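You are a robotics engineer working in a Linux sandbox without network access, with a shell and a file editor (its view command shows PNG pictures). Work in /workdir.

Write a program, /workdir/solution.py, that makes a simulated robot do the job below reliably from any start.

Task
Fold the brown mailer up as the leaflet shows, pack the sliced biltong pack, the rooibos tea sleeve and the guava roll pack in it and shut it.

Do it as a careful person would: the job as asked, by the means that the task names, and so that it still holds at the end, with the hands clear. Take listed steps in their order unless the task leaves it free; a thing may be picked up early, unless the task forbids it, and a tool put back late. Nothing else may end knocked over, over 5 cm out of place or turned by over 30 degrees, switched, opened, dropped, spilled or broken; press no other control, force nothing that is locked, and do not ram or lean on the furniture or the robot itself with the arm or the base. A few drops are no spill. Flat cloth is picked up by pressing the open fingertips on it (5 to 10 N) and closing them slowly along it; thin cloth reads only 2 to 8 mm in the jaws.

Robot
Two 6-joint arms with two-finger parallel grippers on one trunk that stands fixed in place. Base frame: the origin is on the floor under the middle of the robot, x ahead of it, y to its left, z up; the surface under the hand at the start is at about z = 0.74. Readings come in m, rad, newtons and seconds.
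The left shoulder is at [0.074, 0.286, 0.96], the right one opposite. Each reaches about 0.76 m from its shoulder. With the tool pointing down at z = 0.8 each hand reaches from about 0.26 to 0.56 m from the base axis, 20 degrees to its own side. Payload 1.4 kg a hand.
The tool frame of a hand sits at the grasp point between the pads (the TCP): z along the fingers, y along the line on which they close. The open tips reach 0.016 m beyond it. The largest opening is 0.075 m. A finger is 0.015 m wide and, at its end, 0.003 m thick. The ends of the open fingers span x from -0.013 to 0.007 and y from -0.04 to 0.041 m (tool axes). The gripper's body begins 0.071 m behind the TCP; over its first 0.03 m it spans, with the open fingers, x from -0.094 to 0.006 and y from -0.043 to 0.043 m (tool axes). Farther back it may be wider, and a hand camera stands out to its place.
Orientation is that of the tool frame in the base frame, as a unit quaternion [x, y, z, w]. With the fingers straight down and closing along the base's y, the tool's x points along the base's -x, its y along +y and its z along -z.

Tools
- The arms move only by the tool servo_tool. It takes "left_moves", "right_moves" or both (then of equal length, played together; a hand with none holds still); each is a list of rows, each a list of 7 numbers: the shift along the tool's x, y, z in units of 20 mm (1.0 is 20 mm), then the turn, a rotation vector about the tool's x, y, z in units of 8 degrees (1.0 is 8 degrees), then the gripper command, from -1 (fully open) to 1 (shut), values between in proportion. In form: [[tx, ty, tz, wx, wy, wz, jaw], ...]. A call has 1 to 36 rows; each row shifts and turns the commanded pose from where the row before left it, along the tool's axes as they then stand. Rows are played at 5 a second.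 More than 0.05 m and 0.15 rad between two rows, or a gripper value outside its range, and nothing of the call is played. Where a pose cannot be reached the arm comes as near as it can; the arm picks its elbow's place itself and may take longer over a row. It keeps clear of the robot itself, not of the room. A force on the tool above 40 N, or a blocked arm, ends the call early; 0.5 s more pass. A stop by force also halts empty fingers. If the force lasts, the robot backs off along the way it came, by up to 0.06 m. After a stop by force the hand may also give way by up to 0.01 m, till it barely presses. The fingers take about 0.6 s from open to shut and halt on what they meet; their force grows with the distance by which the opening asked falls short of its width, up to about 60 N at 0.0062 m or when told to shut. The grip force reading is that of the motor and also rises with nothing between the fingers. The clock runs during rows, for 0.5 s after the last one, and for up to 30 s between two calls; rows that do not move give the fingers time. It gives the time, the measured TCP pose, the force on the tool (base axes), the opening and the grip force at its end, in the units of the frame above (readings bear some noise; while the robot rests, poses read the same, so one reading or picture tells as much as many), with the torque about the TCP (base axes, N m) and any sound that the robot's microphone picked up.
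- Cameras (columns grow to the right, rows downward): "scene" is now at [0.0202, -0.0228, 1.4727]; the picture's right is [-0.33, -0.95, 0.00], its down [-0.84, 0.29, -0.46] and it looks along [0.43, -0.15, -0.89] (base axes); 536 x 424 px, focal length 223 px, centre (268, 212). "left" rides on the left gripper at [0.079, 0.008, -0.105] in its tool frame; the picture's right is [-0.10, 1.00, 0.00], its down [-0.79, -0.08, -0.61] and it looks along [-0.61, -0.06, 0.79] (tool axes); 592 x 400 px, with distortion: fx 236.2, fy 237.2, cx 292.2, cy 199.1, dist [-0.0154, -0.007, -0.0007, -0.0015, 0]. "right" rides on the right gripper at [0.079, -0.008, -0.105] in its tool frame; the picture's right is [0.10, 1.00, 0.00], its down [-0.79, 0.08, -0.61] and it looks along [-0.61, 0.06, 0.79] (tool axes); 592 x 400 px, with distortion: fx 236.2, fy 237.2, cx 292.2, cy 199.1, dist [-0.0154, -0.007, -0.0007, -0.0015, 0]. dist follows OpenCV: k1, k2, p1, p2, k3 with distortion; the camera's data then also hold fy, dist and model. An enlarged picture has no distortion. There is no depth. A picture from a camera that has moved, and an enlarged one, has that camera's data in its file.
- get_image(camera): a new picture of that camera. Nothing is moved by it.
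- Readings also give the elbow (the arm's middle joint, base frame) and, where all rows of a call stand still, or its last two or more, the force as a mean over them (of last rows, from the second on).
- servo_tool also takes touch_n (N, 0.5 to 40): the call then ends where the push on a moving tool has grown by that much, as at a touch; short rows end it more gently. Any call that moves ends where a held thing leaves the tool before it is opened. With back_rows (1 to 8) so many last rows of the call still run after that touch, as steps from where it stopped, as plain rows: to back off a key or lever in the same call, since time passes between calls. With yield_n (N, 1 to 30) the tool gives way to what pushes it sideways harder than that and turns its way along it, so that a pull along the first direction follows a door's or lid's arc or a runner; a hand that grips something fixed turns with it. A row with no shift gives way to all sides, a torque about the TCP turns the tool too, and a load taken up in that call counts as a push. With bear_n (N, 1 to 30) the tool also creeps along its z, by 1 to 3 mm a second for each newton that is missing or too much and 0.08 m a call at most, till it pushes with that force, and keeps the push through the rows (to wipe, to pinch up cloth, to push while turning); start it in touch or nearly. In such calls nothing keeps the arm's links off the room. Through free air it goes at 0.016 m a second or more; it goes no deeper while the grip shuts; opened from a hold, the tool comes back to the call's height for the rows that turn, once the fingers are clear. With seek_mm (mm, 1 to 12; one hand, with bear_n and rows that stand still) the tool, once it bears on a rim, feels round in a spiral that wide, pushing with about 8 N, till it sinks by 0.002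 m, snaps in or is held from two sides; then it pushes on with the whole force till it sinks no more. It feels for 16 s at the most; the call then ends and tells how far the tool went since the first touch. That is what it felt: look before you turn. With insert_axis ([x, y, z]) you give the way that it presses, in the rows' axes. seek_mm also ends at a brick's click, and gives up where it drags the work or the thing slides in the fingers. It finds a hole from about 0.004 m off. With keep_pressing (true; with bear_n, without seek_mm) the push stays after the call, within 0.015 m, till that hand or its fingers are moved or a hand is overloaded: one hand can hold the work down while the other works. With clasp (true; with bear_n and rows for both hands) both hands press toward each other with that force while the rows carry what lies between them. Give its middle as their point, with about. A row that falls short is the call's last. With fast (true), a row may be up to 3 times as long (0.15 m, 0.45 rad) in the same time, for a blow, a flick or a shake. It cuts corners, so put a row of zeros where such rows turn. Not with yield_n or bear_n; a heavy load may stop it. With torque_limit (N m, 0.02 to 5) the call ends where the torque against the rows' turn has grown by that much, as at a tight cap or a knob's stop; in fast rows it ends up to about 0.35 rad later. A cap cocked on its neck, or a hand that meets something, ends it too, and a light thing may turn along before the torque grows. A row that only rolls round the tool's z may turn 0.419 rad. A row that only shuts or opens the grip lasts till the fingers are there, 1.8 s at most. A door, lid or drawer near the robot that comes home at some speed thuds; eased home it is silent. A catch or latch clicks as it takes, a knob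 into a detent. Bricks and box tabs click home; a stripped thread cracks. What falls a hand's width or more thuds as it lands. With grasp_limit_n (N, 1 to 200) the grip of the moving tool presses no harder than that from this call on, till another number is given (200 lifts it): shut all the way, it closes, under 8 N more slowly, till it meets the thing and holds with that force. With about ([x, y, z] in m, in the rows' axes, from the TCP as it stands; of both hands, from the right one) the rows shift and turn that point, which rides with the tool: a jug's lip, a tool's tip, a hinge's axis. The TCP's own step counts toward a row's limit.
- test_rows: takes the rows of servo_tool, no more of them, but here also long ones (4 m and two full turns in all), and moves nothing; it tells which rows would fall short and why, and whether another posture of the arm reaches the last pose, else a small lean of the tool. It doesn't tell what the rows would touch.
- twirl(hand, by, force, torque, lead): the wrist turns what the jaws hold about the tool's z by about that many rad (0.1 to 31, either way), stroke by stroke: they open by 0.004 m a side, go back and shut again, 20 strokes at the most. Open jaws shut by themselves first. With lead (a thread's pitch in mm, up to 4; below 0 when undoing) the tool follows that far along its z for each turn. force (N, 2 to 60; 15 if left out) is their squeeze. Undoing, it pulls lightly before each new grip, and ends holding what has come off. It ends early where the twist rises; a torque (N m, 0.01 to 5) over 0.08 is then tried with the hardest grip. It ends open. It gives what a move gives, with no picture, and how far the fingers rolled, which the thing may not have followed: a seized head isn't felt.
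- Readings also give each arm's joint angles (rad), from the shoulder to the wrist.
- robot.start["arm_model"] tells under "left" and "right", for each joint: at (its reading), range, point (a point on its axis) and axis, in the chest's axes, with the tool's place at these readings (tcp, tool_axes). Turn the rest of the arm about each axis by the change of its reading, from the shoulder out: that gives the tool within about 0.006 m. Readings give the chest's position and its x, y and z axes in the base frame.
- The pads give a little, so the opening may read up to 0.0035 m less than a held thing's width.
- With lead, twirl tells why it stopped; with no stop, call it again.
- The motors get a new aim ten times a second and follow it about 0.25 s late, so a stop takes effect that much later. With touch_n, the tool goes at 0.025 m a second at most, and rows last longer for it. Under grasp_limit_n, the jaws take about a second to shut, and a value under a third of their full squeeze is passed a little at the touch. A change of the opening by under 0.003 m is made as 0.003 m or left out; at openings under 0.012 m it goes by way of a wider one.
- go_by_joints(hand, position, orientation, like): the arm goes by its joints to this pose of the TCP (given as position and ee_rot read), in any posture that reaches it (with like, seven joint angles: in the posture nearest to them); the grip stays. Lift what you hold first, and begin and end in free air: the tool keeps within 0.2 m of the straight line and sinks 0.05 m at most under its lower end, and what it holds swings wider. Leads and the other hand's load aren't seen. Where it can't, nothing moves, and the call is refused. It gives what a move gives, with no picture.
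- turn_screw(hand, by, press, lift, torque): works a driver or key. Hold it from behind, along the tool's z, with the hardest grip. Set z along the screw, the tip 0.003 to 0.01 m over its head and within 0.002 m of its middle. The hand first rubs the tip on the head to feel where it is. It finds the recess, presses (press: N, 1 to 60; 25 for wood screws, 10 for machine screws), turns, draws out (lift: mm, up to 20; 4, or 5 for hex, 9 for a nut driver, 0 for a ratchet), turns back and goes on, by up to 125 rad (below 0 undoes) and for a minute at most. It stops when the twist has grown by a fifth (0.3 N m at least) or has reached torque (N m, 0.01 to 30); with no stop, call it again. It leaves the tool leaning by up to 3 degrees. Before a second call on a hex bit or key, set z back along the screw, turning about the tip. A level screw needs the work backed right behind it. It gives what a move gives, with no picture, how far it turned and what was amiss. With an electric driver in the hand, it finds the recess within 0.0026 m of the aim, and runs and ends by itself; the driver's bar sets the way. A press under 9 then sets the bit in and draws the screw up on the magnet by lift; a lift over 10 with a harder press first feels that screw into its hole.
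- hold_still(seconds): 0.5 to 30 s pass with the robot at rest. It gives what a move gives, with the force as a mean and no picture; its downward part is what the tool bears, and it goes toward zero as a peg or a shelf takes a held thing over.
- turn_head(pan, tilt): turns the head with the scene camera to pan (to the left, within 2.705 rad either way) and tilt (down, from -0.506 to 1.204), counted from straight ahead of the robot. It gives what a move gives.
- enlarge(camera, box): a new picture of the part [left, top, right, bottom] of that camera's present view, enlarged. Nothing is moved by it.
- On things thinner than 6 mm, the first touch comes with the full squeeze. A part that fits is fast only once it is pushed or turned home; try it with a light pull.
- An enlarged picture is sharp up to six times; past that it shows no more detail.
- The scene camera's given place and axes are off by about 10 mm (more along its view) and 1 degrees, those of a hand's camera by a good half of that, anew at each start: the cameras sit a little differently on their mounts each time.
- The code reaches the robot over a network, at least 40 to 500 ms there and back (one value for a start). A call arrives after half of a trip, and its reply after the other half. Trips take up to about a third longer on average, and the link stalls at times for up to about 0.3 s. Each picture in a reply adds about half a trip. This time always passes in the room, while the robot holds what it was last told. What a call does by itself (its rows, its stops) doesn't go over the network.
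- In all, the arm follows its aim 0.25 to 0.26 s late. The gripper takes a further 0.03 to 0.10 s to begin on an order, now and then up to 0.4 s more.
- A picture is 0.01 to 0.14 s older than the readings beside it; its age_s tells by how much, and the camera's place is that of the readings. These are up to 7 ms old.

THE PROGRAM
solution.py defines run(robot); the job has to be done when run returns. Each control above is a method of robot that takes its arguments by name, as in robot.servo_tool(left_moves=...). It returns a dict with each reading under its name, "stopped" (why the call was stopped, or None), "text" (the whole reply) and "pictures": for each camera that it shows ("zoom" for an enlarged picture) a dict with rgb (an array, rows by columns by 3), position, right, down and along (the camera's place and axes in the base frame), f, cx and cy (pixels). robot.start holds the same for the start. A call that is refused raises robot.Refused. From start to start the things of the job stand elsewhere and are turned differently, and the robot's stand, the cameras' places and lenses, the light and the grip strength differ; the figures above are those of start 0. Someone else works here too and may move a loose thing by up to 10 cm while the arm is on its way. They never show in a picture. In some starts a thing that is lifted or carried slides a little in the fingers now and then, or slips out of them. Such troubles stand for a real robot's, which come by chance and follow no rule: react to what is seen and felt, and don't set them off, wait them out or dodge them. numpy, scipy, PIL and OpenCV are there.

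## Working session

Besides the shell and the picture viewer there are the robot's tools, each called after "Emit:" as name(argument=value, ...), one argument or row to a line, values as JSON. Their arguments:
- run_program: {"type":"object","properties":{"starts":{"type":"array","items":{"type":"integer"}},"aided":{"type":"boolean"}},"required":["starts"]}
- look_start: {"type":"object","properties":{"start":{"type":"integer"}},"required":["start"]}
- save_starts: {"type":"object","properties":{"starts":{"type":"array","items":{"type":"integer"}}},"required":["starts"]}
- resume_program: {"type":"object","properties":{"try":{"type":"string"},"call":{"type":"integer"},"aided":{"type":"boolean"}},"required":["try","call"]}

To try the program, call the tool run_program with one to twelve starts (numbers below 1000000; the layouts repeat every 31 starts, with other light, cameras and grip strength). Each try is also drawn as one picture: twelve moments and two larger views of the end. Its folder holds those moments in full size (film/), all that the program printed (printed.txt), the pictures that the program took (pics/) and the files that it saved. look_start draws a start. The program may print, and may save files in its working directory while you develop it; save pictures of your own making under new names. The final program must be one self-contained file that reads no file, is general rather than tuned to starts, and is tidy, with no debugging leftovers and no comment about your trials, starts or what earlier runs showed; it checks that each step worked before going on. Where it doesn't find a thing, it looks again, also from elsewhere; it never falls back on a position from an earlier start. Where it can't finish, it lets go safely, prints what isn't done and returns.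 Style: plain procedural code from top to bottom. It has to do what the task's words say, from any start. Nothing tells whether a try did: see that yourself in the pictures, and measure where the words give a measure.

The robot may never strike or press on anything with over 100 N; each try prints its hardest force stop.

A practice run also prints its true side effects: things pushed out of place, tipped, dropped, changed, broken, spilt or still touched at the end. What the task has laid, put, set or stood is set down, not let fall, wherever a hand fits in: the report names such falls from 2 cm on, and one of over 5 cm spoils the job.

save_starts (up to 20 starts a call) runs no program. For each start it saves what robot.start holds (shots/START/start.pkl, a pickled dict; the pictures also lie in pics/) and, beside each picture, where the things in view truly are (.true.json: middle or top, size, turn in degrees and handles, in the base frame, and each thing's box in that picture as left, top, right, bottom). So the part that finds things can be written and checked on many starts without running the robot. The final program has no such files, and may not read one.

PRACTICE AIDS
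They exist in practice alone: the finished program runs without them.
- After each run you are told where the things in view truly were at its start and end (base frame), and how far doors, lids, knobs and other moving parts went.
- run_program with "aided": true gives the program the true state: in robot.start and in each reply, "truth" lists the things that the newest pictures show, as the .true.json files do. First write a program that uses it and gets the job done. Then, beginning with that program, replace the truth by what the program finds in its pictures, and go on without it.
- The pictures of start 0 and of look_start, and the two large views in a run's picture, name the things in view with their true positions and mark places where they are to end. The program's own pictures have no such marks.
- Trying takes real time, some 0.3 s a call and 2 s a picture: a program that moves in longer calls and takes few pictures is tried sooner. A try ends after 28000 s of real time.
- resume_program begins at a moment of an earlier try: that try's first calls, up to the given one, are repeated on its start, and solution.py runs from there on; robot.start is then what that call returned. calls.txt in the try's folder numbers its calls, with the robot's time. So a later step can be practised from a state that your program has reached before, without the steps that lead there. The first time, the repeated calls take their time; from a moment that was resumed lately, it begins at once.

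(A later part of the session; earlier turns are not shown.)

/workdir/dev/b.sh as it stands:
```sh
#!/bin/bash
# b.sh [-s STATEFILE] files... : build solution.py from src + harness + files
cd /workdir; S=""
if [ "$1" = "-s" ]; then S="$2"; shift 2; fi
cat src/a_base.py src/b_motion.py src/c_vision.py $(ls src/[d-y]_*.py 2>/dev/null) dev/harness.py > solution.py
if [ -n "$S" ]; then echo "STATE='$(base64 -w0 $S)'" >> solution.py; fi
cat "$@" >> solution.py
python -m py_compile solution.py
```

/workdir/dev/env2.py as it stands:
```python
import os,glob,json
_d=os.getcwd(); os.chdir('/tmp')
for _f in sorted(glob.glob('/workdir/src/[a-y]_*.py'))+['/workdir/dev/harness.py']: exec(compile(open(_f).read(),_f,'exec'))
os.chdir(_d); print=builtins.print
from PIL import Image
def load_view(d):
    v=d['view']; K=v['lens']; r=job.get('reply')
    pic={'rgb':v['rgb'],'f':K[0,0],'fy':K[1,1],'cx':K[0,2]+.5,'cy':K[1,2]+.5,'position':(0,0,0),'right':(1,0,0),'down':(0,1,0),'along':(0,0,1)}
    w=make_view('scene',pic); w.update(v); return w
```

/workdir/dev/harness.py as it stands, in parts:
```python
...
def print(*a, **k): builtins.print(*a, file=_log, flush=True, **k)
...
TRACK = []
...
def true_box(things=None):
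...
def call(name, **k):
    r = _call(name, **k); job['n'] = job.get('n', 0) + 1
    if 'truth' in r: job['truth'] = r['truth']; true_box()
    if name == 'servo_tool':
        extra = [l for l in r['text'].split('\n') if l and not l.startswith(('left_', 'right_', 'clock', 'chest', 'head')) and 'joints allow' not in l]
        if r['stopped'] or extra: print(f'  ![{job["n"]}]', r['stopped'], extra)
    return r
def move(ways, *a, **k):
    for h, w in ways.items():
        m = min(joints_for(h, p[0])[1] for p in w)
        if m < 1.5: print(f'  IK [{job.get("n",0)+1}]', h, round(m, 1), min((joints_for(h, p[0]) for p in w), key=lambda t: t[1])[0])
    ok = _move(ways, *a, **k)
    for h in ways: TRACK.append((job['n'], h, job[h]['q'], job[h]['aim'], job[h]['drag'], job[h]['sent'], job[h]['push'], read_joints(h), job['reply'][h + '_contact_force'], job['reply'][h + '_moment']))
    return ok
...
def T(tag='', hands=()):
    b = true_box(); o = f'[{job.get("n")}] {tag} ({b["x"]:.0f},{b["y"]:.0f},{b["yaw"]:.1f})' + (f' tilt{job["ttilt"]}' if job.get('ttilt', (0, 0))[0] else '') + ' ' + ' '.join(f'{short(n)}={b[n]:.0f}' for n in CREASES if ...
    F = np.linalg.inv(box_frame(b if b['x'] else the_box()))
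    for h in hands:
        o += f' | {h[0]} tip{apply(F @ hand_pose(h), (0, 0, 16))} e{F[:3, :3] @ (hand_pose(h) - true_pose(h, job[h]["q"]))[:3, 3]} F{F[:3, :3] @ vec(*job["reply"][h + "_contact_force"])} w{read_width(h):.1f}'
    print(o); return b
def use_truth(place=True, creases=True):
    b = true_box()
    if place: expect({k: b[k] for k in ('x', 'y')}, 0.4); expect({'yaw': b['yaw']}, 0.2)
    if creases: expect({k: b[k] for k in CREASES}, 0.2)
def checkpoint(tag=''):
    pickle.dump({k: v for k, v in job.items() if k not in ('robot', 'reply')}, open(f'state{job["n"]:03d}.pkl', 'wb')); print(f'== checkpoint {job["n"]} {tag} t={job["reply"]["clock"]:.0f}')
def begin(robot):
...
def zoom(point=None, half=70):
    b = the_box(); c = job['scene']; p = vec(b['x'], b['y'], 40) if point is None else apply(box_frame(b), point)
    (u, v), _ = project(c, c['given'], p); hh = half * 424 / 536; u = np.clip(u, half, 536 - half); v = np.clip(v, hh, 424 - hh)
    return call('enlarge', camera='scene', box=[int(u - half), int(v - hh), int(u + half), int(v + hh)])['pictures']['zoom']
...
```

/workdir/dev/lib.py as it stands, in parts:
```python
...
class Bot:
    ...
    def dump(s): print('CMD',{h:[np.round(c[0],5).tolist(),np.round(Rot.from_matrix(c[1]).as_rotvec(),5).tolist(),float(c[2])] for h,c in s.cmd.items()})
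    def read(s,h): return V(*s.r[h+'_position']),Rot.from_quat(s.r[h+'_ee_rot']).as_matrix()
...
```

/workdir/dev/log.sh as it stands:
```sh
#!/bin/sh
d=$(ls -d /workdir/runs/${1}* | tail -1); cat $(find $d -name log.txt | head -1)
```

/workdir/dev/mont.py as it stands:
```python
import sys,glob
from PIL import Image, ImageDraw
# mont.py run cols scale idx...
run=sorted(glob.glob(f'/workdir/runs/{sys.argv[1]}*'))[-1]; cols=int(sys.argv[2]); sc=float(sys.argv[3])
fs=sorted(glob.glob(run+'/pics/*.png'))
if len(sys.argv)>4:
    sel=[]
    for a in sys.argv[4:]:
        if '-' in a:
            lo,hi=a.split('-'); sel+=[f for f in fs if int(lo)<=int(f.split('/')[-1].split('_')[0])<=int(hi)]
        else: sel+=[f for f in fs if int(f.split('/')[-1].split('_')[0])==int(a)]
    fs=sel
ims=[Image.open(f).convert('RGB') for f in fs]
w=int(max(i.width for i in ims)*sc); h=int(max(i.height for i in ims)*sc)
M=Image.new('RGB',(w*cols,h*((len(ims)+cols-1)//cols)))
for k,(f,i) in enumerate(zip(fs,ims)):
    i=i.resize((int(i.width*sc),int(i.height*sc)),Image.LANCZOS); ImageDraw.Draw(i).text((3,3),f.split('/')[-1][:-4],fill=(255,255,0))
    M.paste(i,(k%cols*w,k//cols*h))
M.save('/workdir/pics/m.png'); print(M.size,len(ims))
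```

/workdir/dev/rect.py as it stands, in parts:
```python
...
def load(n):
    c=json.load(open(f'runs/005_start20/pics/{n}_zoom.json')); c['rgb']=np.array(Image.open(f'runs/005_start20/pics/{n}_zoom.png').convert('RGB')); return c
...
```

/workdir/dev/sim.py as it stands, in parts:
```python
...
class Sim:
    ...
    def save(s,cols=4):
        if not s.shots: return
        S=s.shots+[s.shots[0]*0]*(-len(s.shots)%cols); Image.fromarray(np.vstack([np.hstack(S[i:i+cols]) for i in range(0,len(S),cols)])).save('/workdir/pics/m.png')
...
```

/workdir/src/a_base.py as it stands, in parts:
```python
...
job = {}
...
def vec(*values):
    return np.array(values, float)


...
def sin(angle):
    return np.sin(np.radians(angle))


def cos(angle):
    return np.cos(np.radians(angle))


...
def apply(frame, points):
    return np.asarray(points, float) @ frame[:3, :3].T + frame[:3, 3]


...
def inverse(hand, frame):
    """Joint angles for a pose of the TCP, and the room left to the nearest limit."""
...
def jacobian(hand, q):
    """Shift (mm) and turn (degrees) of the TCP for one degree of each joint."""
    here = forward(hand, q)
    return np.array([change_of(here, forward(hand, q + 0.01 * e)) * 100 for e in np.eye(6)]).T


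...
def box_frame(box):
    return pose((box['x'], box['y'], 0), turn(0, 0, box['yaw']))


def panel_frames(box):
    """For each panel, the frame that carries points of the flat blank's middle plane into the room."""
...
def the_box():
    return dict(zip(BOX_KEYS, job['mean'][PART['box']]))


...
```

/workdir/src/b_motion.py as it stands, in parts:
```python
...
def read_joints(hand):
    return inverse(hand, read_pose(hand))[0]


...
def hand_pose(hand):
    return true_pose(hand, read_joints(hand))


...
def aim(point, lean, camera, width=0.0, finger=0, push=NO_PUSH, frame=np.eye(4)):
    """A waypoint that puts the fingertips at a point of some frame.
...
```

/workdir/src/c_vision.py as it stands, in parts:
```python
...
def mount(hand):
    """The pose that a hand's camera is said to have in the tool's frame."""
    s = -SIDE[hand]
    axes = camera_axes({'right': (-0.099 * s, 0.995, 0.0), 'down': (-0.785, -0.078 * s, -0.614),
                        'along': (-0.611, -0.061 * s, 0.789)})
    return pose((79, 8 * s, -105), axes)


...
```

Emit:
resume_program(
  try="019_start29",
  call=23,
  aided=true,
)

```text
start 29: the program ran to its end; ended at 35 s after 8 calls; force stops 0; side effects: home parcel is still touched; picture: runs/024_start29/film.png
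truly, at the start (base frame, m): brown mailer middle [0.405, -0.014, 0.741], turned -89.0 degrees; sliced biltong pack middle [0.619, 0.365, 0.748], turned -82.0 degrees; brown mailer inside top [0.409, -0.014, 0.743], turned -89.0 degrees; rooibos tea sleeve middle [0.627, -0.298, 0.749], turned 152.0 degrees; guava roll pack middle [0.371, -0.407, 0.748], turned -63.0 degrees; brown mailer left front ear middle [0.306, 0.111, 0.741], turned to -0.0 degrees (shut 90.0, open 0.0); brown mailer left outer wall middle [0.402, 0.126, 0.741], turned to 0.0 degrees (shut 90.0, open 0.0); brown mailer left wall top middle [0.401, 0.165, 0.741], turned to 0.0 degrees (shut 90.0, open 0.0); brown mailer right front ear middle [0.312, -0.144, 0.741], turned to -0.0 degrees (shut 90.0, open 0.0); brown mailer front wall middle [0.308, -0.017, 0.741], turned to 0.0 degrees (shut 90.0, open 0.0); brown mailer left inner wall middle [0.4, 0.205, 0.741], turned to 0.0 degrees (shut 90.0, open 0.0); brown mailer right outer wall middle [0.409, -0.154, 0.741], turned to -0.0 degrees (shut 90.0, open 0.0); brown mailer right wall top middle [0.41, -0.194, 0.741], turned to 0.0 degrees (shut 90.0, open 0.0); brown mailer left back ear middle [0.499, 0.116, 0.741], turned to 0.0 degrees (shut 90.0, open 0.0); brown mailer right inner wall middle [0.411, -0.233, 0.741], turned to 0.0 degrees (shut 90.0, open 0.0); brown mailer back wall middle [0.504, -0.012, 0.741], turned to -0.0 degrees (shut 90.0, open 0.0)
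truly, at the end (base frame, m): brown mailer middle [0.406, -0.015, 0.741], turned -88.0 degrees; sliced biltong pack middle [0.619, 0.365, 0.748], turned -82.0 degrees; brown mailer inside top [0.41, -0.014, 0.743], turned -88.0 degrees; rooibos tea sleeve middle [0.627, -0.298, 0.749], turned 152.0 degrees; brown mailer back wall middle [0.505, -0.011, 0.741], turned to 0.0 degrees (shut 90.0, open 0.0); brown mailer front wall middle [0.309, -0.018, 0.742], turned to 0.4 degrees (shut 90.0, open 0.0); brown mailer right front ear middle [0.314, -0.145, 0.742], turned to -0.0 degrees (shut 90.0, open 0.0); brown mailer left back ear middle [0.499, 0.116, 0.742], turned to 0.0 degrees (shut 90.0, open 0.0); brown mailer left outer wall middle [0.402, 0.125, 0.742], turned to 0.0 degrees (shut 90.0, open 0.0); brown mailer lid middle [0.601, -0.008, 0.742], turned to -0.0 degrees (shut 90.0, open 0.0); brown mailer left wall top middle [0.401, 0.165, 0.742], turned to -0.0 degrees (shut 90.0, open 0.0); brown mailer right outer wall middle [0.411, -0.155, 0.741], turned to 0.0 degrees (shut 90.0, open 0.0); brown mailer right back ear middle [0.507, -0.139, 0.742], turned to 0.0 degrees (shut 90.0, open 0.0); brown mailer left front ear middle [0.306, 0.11, 0.742], turned to 0.0 degrees (shut 90.0, open 0.0); brown mailer left lid wing middle [0.597, 0.111, 0.741], turned to 0.0 degrees (shut 90.0, open 0.0); brown mailer right wall top middle [0.412, -0.194, 0.742], turned to -0.0 degrees (shut 90.0, open 0.0)
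truly, parts that move: brown mailer left front ear turns from 90 (shut) to 0 (open) degrees: -0 at the start, -0 to -0 on the way, 0 at the end; brown mailer left outer wall turns from 90 (shut) to 0 (open) degrees: 0 at the start, 0 to 0 on the way, 0 at the end; brown mailer left wall top turns from 90 (shut) to 0 (open) degrees: 0 at the start, 0 to 0 on the way, -0 at the end; brown mailer right front ear turns from 90 (shut) to 0 (open) degrees: -0 at the start, -0 to -0 on the way, -0 at the end; brown mailer front wall turns from 90 (shut) to 0 (open) degrees: 0 at the start, 0 to 0.4 on the way, 0.4 at the end; brown mailer left inner wall turns from 90 (shut) to 0 (open) degrees: 0 at the start, 0 to 0 on the way, 0 at the end; brown mailer right outer wall turns from 90 (shut) to 0 (open) degrees: -0 at the start, -0 to -0 on the way, 0 at the end; brown mailer right wall top turns from 90 (shut) to 0 (open) degrees: 0 at the start, 0 to 0 on the way, -0 at the end
```

```bash
cd /workdir; dev/log.sh 024
```

```text
[24] above (405,-14,-88.6) 
[25] down (405,-14,-88.6)  | l tip[-17.9  39.7   1.5] e[-2.7 -2.1 -1.4] F[ 0.9  1.8 15. ] w0.0 | r tip[  46.8 -107.4    1.5] e[ 1.7 -2.6 -1.5] F[ 0.4 -1.1  5. ] w65.0
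[26] in (406,-15,-88.4)  | r tip[ 44.4 -99.2   2.2] e[ 0.7 -1.5 -0.7] F[ 0.4 -4.9 -0.6] w65.3
[27] up (406,-15,-88.1)  | r tip[ 43.7 -87.   15.2] e[0.4 9.9 2.8] F[-1.9  1.  -0.9] w65.0
[28] lift 30 (406,-15,-88.1)  | r tip[ 42.  -73.7  37.6] e[-1.2 14.8  0.6] F[-0.9 -0.5 -1.4] w65.0
[29] lift 45 (406,-15,-88.1)  | r tip[ 43.1 -66.6  49.2] e[-0.1 11.6 -1.9] F[-0.5 -1.3 -0.9] w65.0
[30] lift 60 (406,-15,-88.1)  | r tip[ 44.1 -55.1  60.4] e[ 0.7  9.4 -1.6] F[ 1.3 -2.4  0.4] w65.0
[31] free (406,-15,-88.1) 
== checkpoint 31  t=35
```

```bash
cd /workdir; cat > dev/e11.py <<'E'
def on_panel(name, x, y, off=0.0, **angles):
    b = dict(the_box(), x=0, y=0, yaw=0, **{k.replace('_', ' '): v for k, v in angles.items()}); F = panel_frames(b)[name]
    return apply(F, (x, y, off)), F[:3, 2]
def run(robot):
    begin(robot); X = 45; first=True
    for ly,w,f,dn in ((4.5,65,4,2.5),(9,50,7,5),(6,0,7,5)):
        use_truth(); B = box_frame(the_box()); print('==',ly,w,f)
        def hold(z, f=0): return aim((-15, 42, z), (30, 0), 250, push=(0, 0, -f), frame=B)
        def edge(a, gap=0., f=0., down=0., up=0.):
            if w==0: gap+=3
            p, n = on_panel('front', X, -133 - gap, -1, front=a); t = vec(0, cos(a), -sin(a))
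            return aim(p + (0, 0, up), (0, ly), 0, w, 1, f * t - vec(0, 0, down), B)
        def L(tag):
            P=np.linalg.inv(box_frame(true_box()))@hand_pose('right'); p=apply(P,(0,w/2,16)); F=B[:3,:3].T@job['reply']['right_contact_force']
            cam=mount('right'); c=(vec(0,w/2,15)-cam[:3,3])@cam[:3,:3]; u,v=292+236*c[:2]/c[2]
            call('enlarge',camera='right',box=[int(u-36),int(v-26),int(u+36),int(v+22)]); t=true_box()
            print(f"{job['n']} {tag} tip{p} lean{np.degrees(np.arcsin(P[1,2])):.1f} edge z{t['front']*1.25:.1f} F{F} dq",np.round(inverse('right',job['right']['sent'])[0]-read_joints('right'),1),job['right']['drag'])
        if first:
            move({'left': [hold(60)], 'right': [edge(0, 8, up=60)]}, 250, by_joints=True); move({'left': [hold(8), hold(3, 20)]}); first=False
        move({'right': [edge(0,4,up=15),edge(0, 4, up=5), edge(0, 4, down=dn)]}, 60); L('down')
        move({'right': [edge(0, -4, f, dn)]}, 30); L('in')
        for k,tag in ((edge(0,-4,f),'unload'),(edge(2,-4,f),'2'),(edge(4,-4,f),'4'),(edge(7,-4,f),'7')): move({'right': [k]}, 15); L(tag)
        move({'right': [edge(4, 0, 0),edge(4, 12, 0),edge(0,10,up=15)]}, 80)
E
dev/b.sh -s runs/019_start29/state023.pkl dev/e11.py
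```

```text
(no output)
```

Emit:
resume_program(
  try="019_start29",
  call=23,
  aided=true,
)

```text
start 29: the program ran to its end; ended at 57 s after 41 calls; force stops 0; side effects: home parcel is still touched; picture: runs/025_start29/film.png
truly, at the start (base frame, m): brown mailer middle [0.405, -0.014, 0.741], turned -89.0 degrees; sliced biltong pack middle [0.619, 0.365, 0.748], turned -82.0 degrees; brown mailer inside top [0.409, -0.014, 0.743], turned -89.0 degrees; rooibos tea sleeve middle [0.627, -0.298, 0.749], turned 152.0 degrees; guava roll pack middle [0.371, -0.407, 0.748], turned -63.0 degrees; brown mailer left front ear middle [0.306, 0.111, 0.741], turned to -0.0 degrees (shut 90.0, open 0.0); brown mailer left outer wall middle [0.402, 0.126, 0.741], turned to 0.0 degrees (shut 90.0, open 0.0); brown mailer left wall top middle [0.401, 0.165, 0.741], turned to 0.0 degrees (shut 90.0, open 0.0); brown mailer right front ear middle [0.312, -0.144, 0.741], turned to -0.0 degrees (shut 90.0, open 0.0); brown mailer front wall middle [0.308, -0.017, 0.741], turned to 0.0 degrees (shut 90.0, open 0.0); brown mailer left inner wall middle [0.4, 0.205, 0.741], turned to 0.0 degrees (shut 90.0, open 0.0); brown mailer right outer wall middle [0.409, -0.154, 0.741], turned to -0.0 degrees (shut 90.0, open 0.0); brown mailer right wall top middle [0.41, -0.194, 0.741], turned to 0.0 degrees (shut 90.0, open 0.0); brown mailer left back ear middle [0.499, 0.116, 0.741], turned to 0.0 degrees (shut 90.0, open 0.0); brown mailer right inner wall middle [0.411, -0.233, 0.741], turned to 0.0 degrees (shut 90.0, open 0.0); brown mailer back wall middle [0.504, -0.012, 0.741], turned to -0.0 degrees (shut 90.0, open 0.0)
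truly, at the end (base frame, m): brown mailer middle [0.411, -0.015, 0.741], turned -86.0 degrees; sliced biltong pack middle [0.619, 0.365, 0.748], turned -82.0 degrees; brown mailer inside top [0.415, -0.015, 0.743], turned -86.0 degrees; rooibos tea sleeve middle [0.627, -0.298, 0.749], turned 152.0 degrees; brown mailer back wall middle [0.509, -0.008, 0.741], turned to 0.0 degrees (shut 90.0, open 0.0); brown mailer front wall middle [0.314, -0.022, 0.742], turned to 0.0 degrees (shut 90.0, open 0.0); brown mailer right front ear middle [0.324, -0.15, 0.742], turned to 0.0 degrees (shut 90.0, open 0.0); brown mailer left back ear middle [0.498, 0.119, 0.742], turned to 0.0 degrees (shut 90.0, open 0.0); brown mailer left outer wall middle [0.401, 0.124, 0.742], turned to 0.3 degrees (shut 90.0, open 0.0); brown mailer lid middle [0.605, -0.002, 0.742], turned to -0.0 degrees (shut 90.0, open 0.0); brown mailer left wall top middle [0.398, 0.164, 0.742], turned to -0.1 degrees (shut 90.0, open 0.0); brown mailer right back ear middle [0.517, -0.136, 0.742], turned to 0.1 degrees (shut 90.0, open 0.0); brown mailer left front ear middle [0.306, 0.105, 0.742], turned to 0.0 degrees (shut 90.0, open 0.0); brown mailer right outer wall middle [0.421, -0.155, 0.742], turned to 0.1 degrees (shut 90.0, open 0.0); brown mailer left lid wing middle [0.597, 0.117, 0.742], turned to 0.0 degrees (shut 90.0, open 0.0); brown mailer left inner wall middle [0.395, 0.203, 0.742], turned to -0.0 degrees (shut 90.0, open 0.0)
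truly, parts that move: brown mailer left front ear turns from 90 (shut) to 0 (open) degrees: -0 at the start, -0 to -0 on the way, 0 at the end; brown mailer left outer wall turns from 90 (shut) to 0 (open) degrees: 0 at the start, 0 to 0.3 on the way, 0.3 at the end; brown mailer left wall top turns from 90 (shut) to 0 (open) degrees: 0 at the start, -0.1 to 0 on the way, -0.1 at the end; brown mailer right front ear turns from 90 (shut) to 0 (open) degrees: -0 at the start, -0 to -0 on the way, 0 at the end; brown mailer front wall turns from 90 (shut) to 0 (open) degrees: 0 at the start, 0 to 6.8 on the way, 0 at the end; brown mailer left inner wall turns from 90 (shut) to 0 (open) degrees: 0 at the start, 0 to 0 on the way, -0 at the end; brown mailer right outer wall turns from 90 (shut) to 0 (open) degrees: -0 at the start, -0 to 0.1 on the way, 0.1 at the end; brown mailer right wall top turns from 90 (shut) to 0 (open) degrees: 0 at the start, 0 to 0 on the way, -0 at the end
```

```bash
cd /workdir; dev/log.sh 025; python dev/mont.py 025 6 0.5
```

```text
== 4.5 65 4
27 down tip[  47.4 -139.4   -0.7] lean3.9 edge z-0.0 F[0.3 0.9 5.1] dq [-0.   1.2  0.3 -0.8  0.6  0. ] [-1.  1.  1. -1.  1.  1.]
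29 in tip[  45.7 -130.8   -1. ] lean4.2 edge z-0.0 F[ 0.1 -5.8  0.4] dq [-0.8  0.7 -1.2 -2.5 -2.7  1.3] [-1.  1. -1. -1. -1.  1.]
31 unload tip[  45.4 -131.9    1. ] lean4.0 edge z2.0 F[-2.1 -4.  -2.4] dq [-0.8 -1.1 -1.1 -2.2 -3.3  1.2] [-1.  -1.  -1.   1.  -1.   0.7]
33 2 tip[  45.6 -131.9    2.3] lean4.0 edge z3.5 F[-1.4 -4.8 -2.5] dq [-0.8 -1.2 -1.1 -2.  -3.1  1.2] [-1.  -1.  -1.   1.  -0.7  0.8]
35 4 tip[  45.7 -132.1    4.2] lean4.0 edge z5.4 F[-0.8 -3.6 -2.5] dq [-0.8 -1.2 -1.2 -1.9 -3.   1.2] [-1.  -1.  -1.   1.  -0.3  0.9]
37 7 tip[  46.  -131.9    6.5] lean4.0 edge z7.2 F[-0.2 -3.3 -2.7] dq [-0.8 -1.3 -1.3 -1.7 -2.7  1.3] [-1.  -1.  -1.   1.   0.3  1. ]
== 9 50 7
40 down tip[  44.  -140.2   -0.6] lean8.1 edge z0.4 F[-1.2  0.8  9.8] dq [ 0.1  1.5  1.2 -1.5  0.9  0.1] [ 1.  1.  1. -1.  1. -1.]
42 in tip[  42.2 -131.7   -0.7] lean8.9 edge z0.4 F[ 0.3 -7.6  3.3] dq [-1.8  0.8 -1.2 -4.1 -3.9  2.2] [-1.  1. -1. -1. -1.  1.]
44 unload tip[  41.7 -130.9    1.5] lean8.7 edge z2.8 F[-2.  -4.6 -2.4] dq [-0.9 -1.3 -1.6 -3.3 -5.5  1.4] [-1. -1. -1.  1. -1.  1.]
46 2 tip[  41.3 -130.7    3.4] lean8.8 edge z4.8 F[-0.3 -5.1 -2.2] dq [-1.  -1.4 -1.4 -3.3 -5.1  1.5] [-1.  -1.  -1.   1.  -0.3  1. ]
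48 4 tip[  41.7 -130.8    4. ] lean8.8 edge z5.2 F[-1.4 -3.5 -1.8] dq [-1.  -1.5 -1.5 -2.9 -4.7  1.5] [-1.  -1.  -1.   1.   0.5  1. ]
50 7 tip[  41.3 -130.8    7.4] lean8.7 edge z8.5 F[ 0.  -3.7 -2.3] dq [-0.9 -1.4 -1.6 -2.9 -4.5  1.3] [-1. -1. -1.  1.  1.  1.]
== 6 0 7
53 down tip[  44.9 -143.1   -1. ] lean5.2 edge z0.5 F[1.7 0.4 7.8] dq [ 0.   1.4  1.  -1.5  1.   0.3] [ 1.  1.  1. -1.  1.  1.]
55 in tip[  42.1 -133.7   -1.3] lean6.0 edge z0.1 F[ 0.7 -8.6  1.6] dq [-1.6  0.3 -0.8 -4.5 -3.8  2.2] [-1.  1. -1. -1. -1.  1.]
57 unload tip[  42.3 -133.9    1.6] lean6.0 edge z3.1 F[-0.3 -4.8 -1.1] dq [-1.  -1.5 -1.3 -3.4 -5.2  1.7] [-1.  -1.  -1.   1.  -1.   0.9]
59 2 tip[  42.6 -133.5    3.7] lean6.1 edge z5.1 F[-0.7 -4.7 -1.6] dq [-1.  -1.4 -1.3 -3.2 -4.8  1.7] [-1.  -1.  -1.   1.  -0.4  0.9]
61 4 tip[  42.7 -133.2    5.6] lean6.1 edge z6.8 F[ 0.4 -6.1 -2.4] dq [-1.  -1.5 -1.2 -3.3 -4.5  1.4] [-1.  -1.  -1.   1.   0.3  1. ]
63 7 tip[  42.  -112.7   17.1] lean10.6 edge z0.0 F[-1.6 -0.9 -2. ] dq [-0.3 -0.6 -1.  -0.9 -1.   0.8] [-1. -1. -1.  1.  1.  1.]
(1776, 800) 19
```

View /workdir/pics/m.png

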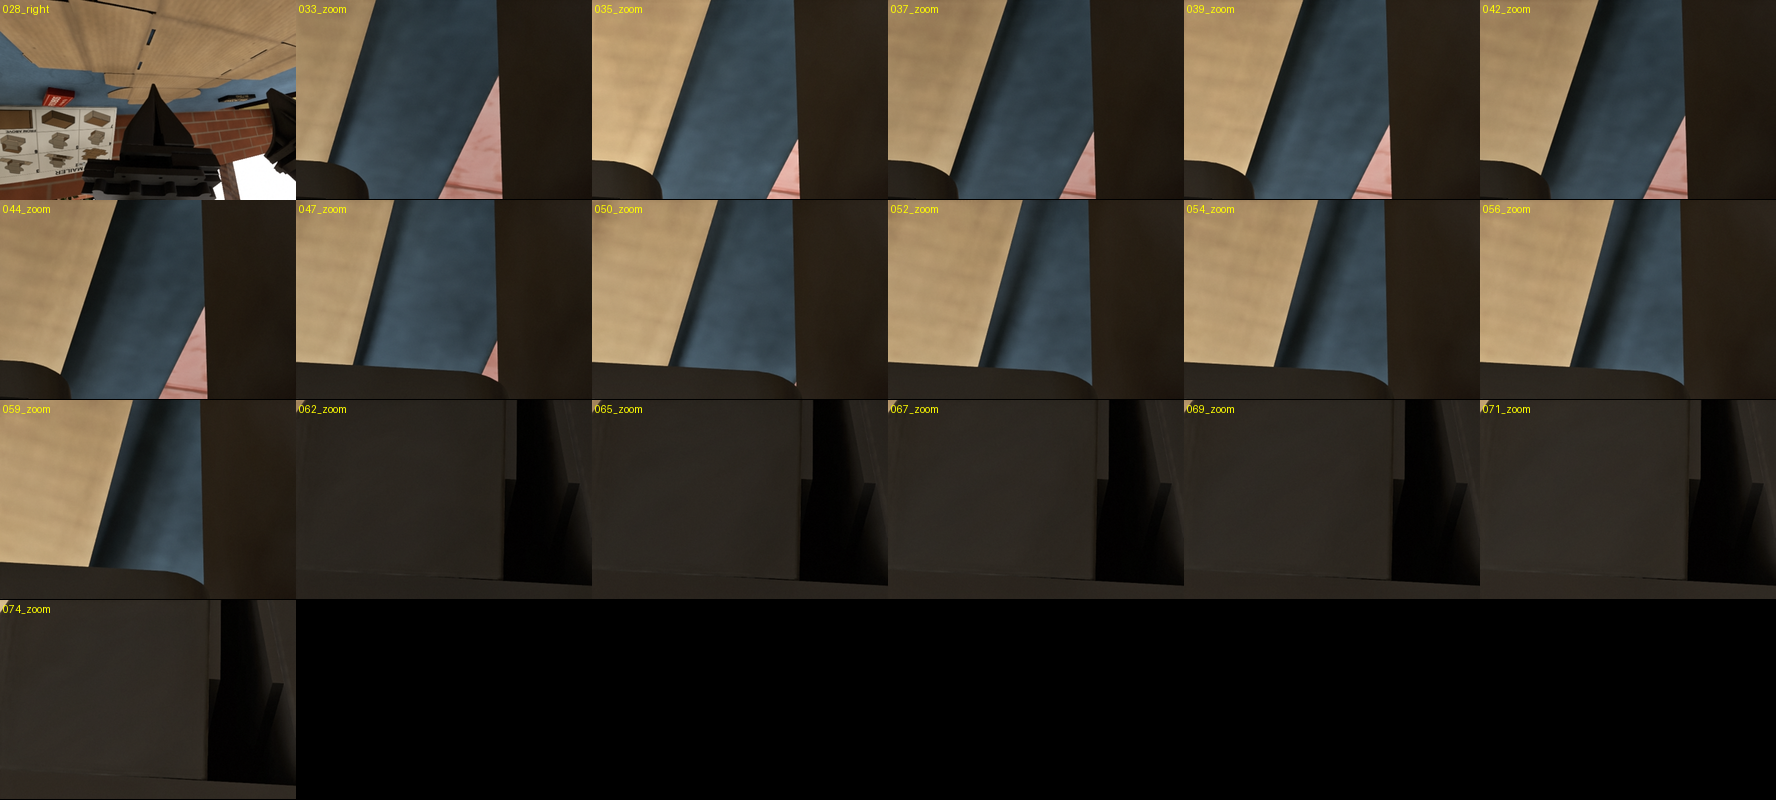

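```bash
cd /workdir; sed -i 's/^STIFFNESS = .*/STIFFNESS = vec(80, 80, 80, 10, 10, 10)/' src/b_motion.py; grep -n STIFFNESS src/*.py
cat > dev/e11.py <<'E'
def on_panel(name, x, y, off=0.0, **angles):
    b = dict(the_box(), x=0, y=0, yaw=0, **{k.replace('_', ' '): v for k, v in angles.items()}); F = panel_frames(b)[name]
    return apply(F, (x, y, off)), F[:3, 2]
def run(robot):
    begin(robot); X = 30; first=True
    for ly,w,f,dn,steps in ((7,50,4,3,(2,4,6,7.5)),(7,50,10,4,(2,4,6,7.5)),(7,50,7,4,(4,8,12,16,22,30))):
        use_truth(); B = box_frame(the_box()); print('==',ly,w,f)
        def hold(z, f=0, s=0): return aim((X, 42, z), (30, 0), 250, push=(0, -s, -f), frame=B)
        def edge(a, gap=0., f=0., down=0., up=0.):
            p, n = on_panel('front', X, -133 - gap, -1, front=a); t = vec(0, cos(a), -sin(a))
            return aim(p + (0, 0, up), (0, ly), 0, w, 1, f * t - vec(0, 0, down), B)
        def L(tag):
            P=np.linalg.inv(box_frame(true_box()))@hand_pose('right'); p=apply(P,(0,w/2,16)); F=B[:3,:3].T@job['reply']['right_contact_force']
            cam=mount('right'); c=(vec(0,w/2,15)-cam[:3,3])@cam[:3,:3]; u,v=vec(292,199)+236*c[:2]/c[2]
            call('enlarge',camera='right',box=[int(u-36),int(v-26),int(u+36),int(v+22)]); t=true_box()
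            print(f"{job['n']} {tag} ({t['x']:.0f},{t['yaw']:.1f}) tip{p} lean{np.degrees(np.arcsin(P[1,2])):.1f} a{t['front']:.1f} edge z{sin(t['front'])*71.5:.1f} F{F} dq",np.round(inverse('right',job['right']['sent'])[0]-read_joints('right'),1))
        if first:
            move({'left': [hold(60)], 'right': [edge(0, 8, up=60)]}, 250, by_joints=True); move({'left': [hold(8), hold(3, 20)]}); first=False
        move({'right': [edge(0,4,up=15),edge(0, 4, up=5), edge(0, 4, down=dn)]}, 60); L('down')
        move({'left':[hold(3,20,f/2)],'right': [edge(0, -3, f, dn)]}, 30); L('in')
        move({'right': [edge(0,-3,f)]},15)
        for a in steps: move({'right': [edge(a,-3,f)]}, 15); L(a)
        move({'left':[hold(3,20)],'right': [edge(a, 0, 0),edge(a, 12, 0),edge(0,10,up=15)]}, 80); T('free')
    pickle.dump(TRACK,open('track.pkl','wb')); checkpoint()
E
dev/b.sh -s runs/019_start29/state023.pkl dev/e11.py
```

```text
src/b_motion.py:5:STIFFNESS = vec(80, 80, 80, 10, 10, 10)
src/b_motion.py:73:        aim += np.degrees(np.degrees(jacobian(hand, q)[:3].T @ push / 1000) / STIFFNESS)
```

Emit:
resume_program(
  try="019_start29",
  call=23,
  aided=true,
)

```text
start 29: the program ran to its end; ended at 63 s after 48 calls; force stops 0; side effects: home parcel is still touched; picture: runs/026_start29/film.png
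truly, at the start (base frame, m): brown mailer middle [0.405, -0.014, 0.741], turned -89.0 degrees; sliced biltong pack middle [0.619, 0.365, 0.748], turned -82.0 degrees; brown mailer inside top [0.409, -0.014, 0.743], turned -89.0 degrees; rooibos tea sleeve middle [0.627, -0.298, 0.749], turned 152.0 degrees; guava roll pack middle [0.371, -0.407, 0.748], turned -63.0 degrees; brown mailer left front ear middle [0.306, 0.111, 0.741], turned to -0.0 degrees (shut 90.0, open 0.0); brown mailer left outer wall middle [0.402, 0.126, 0.741], turned to 0.0 degrees (shut 90.0, open 0.0); brown mailer left wall top middle [0.401, 0.165, 0.741], turned to 0.0 degrees (shut 90.0, open 0.0); brown mailer right front ear middle [0.312, -0.144, 0.741], turned to -0.0 degrees (shut 90.0, open 0.0); brown mailer front wall middle [0.308, -0.017, 0.741], turned to 0.0 degrees (shut 90.0, open 0.0); brown mailer left inner wall middle [0.4, 0.205, 0.741], turned to 0.0 degrees (shut 90.0, open 0.0); brown mailer right outer wall middle [0.409, -0.154, 0.741], turned to -0.0 degrees (shut 90.0, open 0.0); brown mailer right wall top middle [0.41, -0.194, 0.741], turned to 0.0 degrees (shut 90.0, open 0.0); brown mailer left back ear middle [0.499, 0.116, 0.741], turned to 0.0 degrees (shut 90.0, open 0.0); brown mailer right inner wall middle [0.411, -0.233, 0.741], turned to 0.0 degrees (shut 90.0, open 0.0); brown mailer back wall middle [0.504, -0.012, 0.741], turned to -0.0 degrees (shut 90.0, open 0.0)
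truly, at the end (base frame, m): brown mailer middle [0.416, -0.015, 0.741], turned -89.0 degrees; sliced biltong pack middle [0.619, 0.365, 0.748], turned -82.0 degrees; brown mailer inside top [0.42, -0.014, 0.743], turned -89.0 degrees; rooibos tea sleeve middle [0.627, -0.298, 0.749], turned 152.0 degrees; brown mailer back wall middle [0.514, -0.012, 0.741], turned to 0.0 degrees (shut 90.0, open 0.0); brown mailer front wall middle [0.319, -0.017, 0.742], turned to 0.8 degrees (shut 90.0, open 0.0); brown mailer right outer wall middle [0.42, -0.154, 0.742], turned to 0.1 degrees (shut 90.0, open 0.0); brown mailer right back ear middle [0.516, -0.14, 0.742], turned to 0.0 degrees (shut 90.0, open 0.0); brown mailer right front ear middle [0.323, -0.144, 0.742], turned to -0.0 degrees (shut 90.0, open 0.0); brown mailer left back ear middle [0.51, 0.115, 0.742], turned to 0.0 degrees (shut 90.0, open 0.0); brown mailer left outer wall middle [0.413, 0.125, 0.742], turned to 0.1 degrees (shut 90.0, open 0.0); brown mailer lid middle [0.611, -0.01, 0.742], turned to -0.0 degrees (shut 90.0, open 0.0); brown mailer right wall top middle [0.421, -0.194, 0.742], turned to -0.0 degrees (shut 90.0, open 0.0); brown mailer right lid wing middle [0.614, -0.129, 0.742], turned to 0.0 degrees (shut 90.0, open 0.0); brown mailer left front ear middle [0.317, 0.111, 0.742], turned to -0.0 degrees (shut 90.0, open 0.0); brown mailer left wall top middle [0.412, 0.165, 0.742], turned to -0.0 degrees (shut 90.0, open 0.0)
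truly, parts that move: brown mailer left front ear turns from 90 (shut) to 0 (open) degrees: -0 at the start, -0 to -0 on the way, -0 at the end; brown mailer left outer wall turns from 90 (shut) to 0 (open) degrees: 0 at the start, 0 to 0.1 on the way, 0.1 at the end; brown mailer left wall top turns from 90 (shut) to 0 (open) degrees: 0 at the start, 0 to 0 on the way, -0 at the end; brown mailer right front ear turns from 90 (shut) to 0 (open) degrees: -0 at the start, -0 to -0 on the way, -0 at the end; brown mailer front wall turns from 90 (shut) to 0 (open) degrees: 0 at the start, 0 to 3.2 on the way, 0.8 at the end; brown mailer left inner wall turns from 90 (shut) to 0 (open) degrees: 0 at the start, 0 to 0 on the way, 0 at the end; brown mailer right outer wall turns from 90 (shut) to 0 (open) degrees: -0 at the start, -0 to 0.1 on the way, 0.1 at the end; brown mailer right wall top turns from 90 (shut) to 0 (open) degrees: 0 at the start, 0 to 0 on the way, -0 at the end
```

```bash
cd /workdir; dev/log.sh 026; python dev/mont.py 026 7 0.4
```

```text
== 7 50 4
27 down (405,-88.6) tip[  31.2 -138.9   -0.5] lean6.4 a-0.0 edge z-0.0 F[-1.7 -0.6  8.8] dq [-0.   1.3  0.5 -1.2  0.5  0.1]
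  ![28] stopped in row 3 (left hand): the arm was blocked (hand on something outside); the commanded pose is now the measured one ['stops so far: 1', 'stopped in row 3 (left hand): the arm was blocked (hand on something outside); the commanded pose is now the measured one']
29 in (406,-88.6) tip[  29.4 -133.9   -0.5] lean7.0 a0.0 edge z0.0 F[-0.6 -0.5  0.6] dq [0. 0. 0. 0. 0. 0.]
  ![30] None ['stops so far: 1']
  ![31] None ['stops so far: 1']
32 2 (415,-88.5) tip[  27.4 -132.7    1.1] lean8.5 a1.4 edge z1.7 F[ 0.6 -2.5 -1.9] dq [-0.6 -1.2 -1.3 -1.6 -2.2  1. ]
  ![33] None ['stops so far: 1']
34 4 (415,-88.5) tip[  27.2 -132.2    2.5] lean8.6 a1.7 edge z2.1 F[ 0.7 -3.1 -2.6] dq [-0.5 -1.4 -1.2 -1.5 -1.9  0.9]
  ![35] None ['stops so far: 1']
36 6 (416,-88.5) tip[  27.2 -132.8    5.1] lean8.7 a2.9 edge z3.6 F[-0.3 -2.2 -1.4] dq [-0.5 -1.3 -1.2 -1.4 -1.7  0.9]
  ![37] None ['stops so far: 1']
38 7.5 (416,-88.6) tip[  27.5 -132.8    6.4] lean8.7 a3.2 edge z4.0 F[ 1.  -1.6 -1.8] dq [-0.5 -1.2 -1.3 -1.3 -1.5  1. ]
  ![39] None ['stops so far: 1']
[39] free (416,-15,-88.6) 
== 7 50 10
  ![40] None ['right hand out of reach, approached as far as the arm can: row 2 (row 2: the arm would meet the other arm; short by 0.007 m and 0.0 rad)', 'stops so far: 1']
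41 down (416,-88.6) tip[  28.1 -143.7   16.7] lean7.5 a0.8 edge z1.0 F[ 1.3 -2.   0.5] dq [-1.2  4.7 -0.  -3.3  1.7  1.4]
  ![42] None ['left hand out of reach, approached as far as the arm can: row 1 (row 1: the arm would meet the other arm; short by 0.004 m and 0.017 rad)', 'right hand out of reach, approached as far as the arm can: row 1 (row 1: the arm would meet the other arm; short by 0.022 m and 0.07 rad)', 'stops so far: 1']
43 in (416,-88.6) tip[  28.1 -143.6   16.7] lean7.5 a0.8 edge z1.0 F[ 1.4 -2.   1. ] dq [ -3.5   3.3  -4.3 -11.8  -6.    4.7]
  ![44] None ['right hand out of reach, approached as far as the arm can: row 1 (row 1: the arm would meet the other arm; short by 0.005 m and 0.017 rad)', 'stops so far: 1']
  ![45] None ['stops so far: 1']
46 2 (416,-88.6) tip[  28.1 -143.5   16.7] lean7.5 a0.8 edge z1.0 F[ 1.  -1.   0.9] dq [-3.5  2.  -4.7 -9.7 -6.5  4.6]
  ![47] None ['stops so far: 1']
48 4 (416,-88.6) tip[  28.1 -143.5   16.7] lean7.5 a0.8 edge z1.0 F[ 0.5 -1.7  1.3] dq [-3.5  1.8 -4.8 -9.4 -6.1  4.7]
  ![49] None ['stops so far: 1']
50 6 (416,-88.6) tip[  28.1 -143.3   16.7] lean7.5 a0.8 edge z1.0 F[ 1.2 -1.6  0.6] dq [-3.5  1.5 -4.9 -9.  -6.   4.7]
  ![51] None ['stops so far: 1']
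52 7.5 (416,-88.6) tip[  28.4 -142.9   16.4] lean7.5 a0.8 edge z1.0 F[ 1.4 -1.3  0.3] dq [-3.5  1.3 -4.9 -8.7 -5.9  4.7]
  ![53] None ['stops so far: 1']
[53] free (416,-15,-88.6) 
== 7 50 7
  ![54] None ['stops so far: 1']
55 down (416,-88.6) tip[  51.  -222.7    5.6] lean-6.7 a0.8 edge z1.0 F[-2.8  2.   8.6] dq [-4.3  4.2 -5.4 -9.6 -7.   3.6]
  ![56] None ['stops so far: 1']
57 in (416,-88.6) tip[  47.5 -214.7    4.3] lean-6.3 a0.8 edge z1.0 F[  1.9 -10.8   9. ] dq [ -5.5   3.4  -7.5 -15.5 -12.3   6. ]
  ![58] None ['stops so far: 1']
  ![59] None ['stops so far: 1']
60 4 (416,-88.6) tip[  38.9 -170.5    6.2] lean1.9 a0.8 edge z1.0 F[-0.1  0.6 -0.3] dq [-3.7  0.6 -5.5 -9.2 -7.2  4.4]
  ![61] None ['stops so far: 1']
62 8 (416,-88.6) tip[  37.8 -166.6    8. ] lean2.1 a0.8 edge z1.0 F[-0.  -0.4 -1.9] dq [-3.4  0.2 -5.2 -8.6 -6.8  4.2]
  ![63] None ['stops so far: 1']
64 12 (416,-88.6) tip[  39.  -166.8   11.5] lean1.7 a0.8 edge z1.0 F[-0.4 -0.3 -1.8] dq [-3.3  0.1 -5.1 -8.9 -6.7  4.2]
  ![65] None ['stops so far: 1']
66 16 (416,-88.6) tip[  37.7 -165.5   15.9] lean1.8 a0.8 edge z1.0 F[-0.1 -1.  -0.5] dq [-3.4  0.2 -4.9 -8.9 -6.5  4.2]
  ![67] None ['stops so far: 1']
68 22 (416,-88.6) tip[  39.7 -164.2   20.2] lean1.6 a0.8 edge z1.0 F[-0. -1. -1.] dq [-3.2  0.3 -5.3 -8.4 -6.3  3.5]
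  ![69] None ['stops so far: 1']
70 30 (416,-88.6) tip[  37.9 -161.4   25.7] lean1.0 a0.8 edge z1.0 F[ 1.  -0.6 -0.9] dq [-3.2 -0.1 -4.8 -8.3 -6.2  3.4]
  ![71] None ['stops so far: 1']
[71] free (416,-15,-88.6) 
== checkpoint 71  t=63
(1652, 480) 21
```

```bash
cd /workdir; ls runs/026_start29/pics | head -8; python - <<'E'
import glob
from PIL import Image, ImageEnhance
fs=sorted(glob.glob('/workdir/runs/026_start29/pics/*zoom.png'))[:6]
M=Image.new('RGB',(3*500,2*338))
for k,f in enumerate(fs): M.paste(Image.open(f).convert('RGB').resize((500,338)).point(lambda v:255*(v/255)**0.6),(k%3*500,k//3*338))
M.save('/workdir/pics/m.png')
E
python - <<'E'
exec(open('/workdir/dev/env2.py').read())
import pickle
for r in ('019_start29','019_start21','026_start29'):
    f=glob.glob(f'/workdir/runs/{r}/**/track.pkl',recursive=True)[0]; TR=pickle.load(open(f,'rb')); A=[];Bq=[]
    for n,h,q,a,d,sent,push,qr,F,M in TR:
        if r.startswith('026') and n>39: continue
        J=jacobian(h,qr); J=np.r_[np.degrees(J[:3])/1000,J[3:]]; tau=-J.T@np.r_[F,M]; dq=np.radians(inverse(h,sent)[0]-qr); A.append(dq);Bq.append(tau)
    A=np.array(A);Bq=np.array(Bq); print(r,len(A),(A*Bq).sum(0)/(A*A).sum(0),np.round(np.std(Bq-A*(A*Bq).sum(0)/(A*A).sum(0),0),2).tolist())
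E
```

```text
028_right.json
028_right.png
033_zoom.json
033_zoom.png
035_zoom.json
035_zoom.png
038_zoom.json
038_zoom.png
019_start29 56 [ 6.8 59.6 47.5  5.7 11.4  7.6] [0.25, 0.79, 0.69, 0.56, 0.13, 0.06]
019_start21 56 [ 4.6 27.9 35.2 -1.9  9.   4. ] [0.24, 1.23, 0.78, 0.54, 0.21, 0.08]
026_start29 13 [37.3 77.1 68.4 13.1 10.5  9.8] [0.24, 0.87, 0.32, 0.37, 0.09, 0.05]
```

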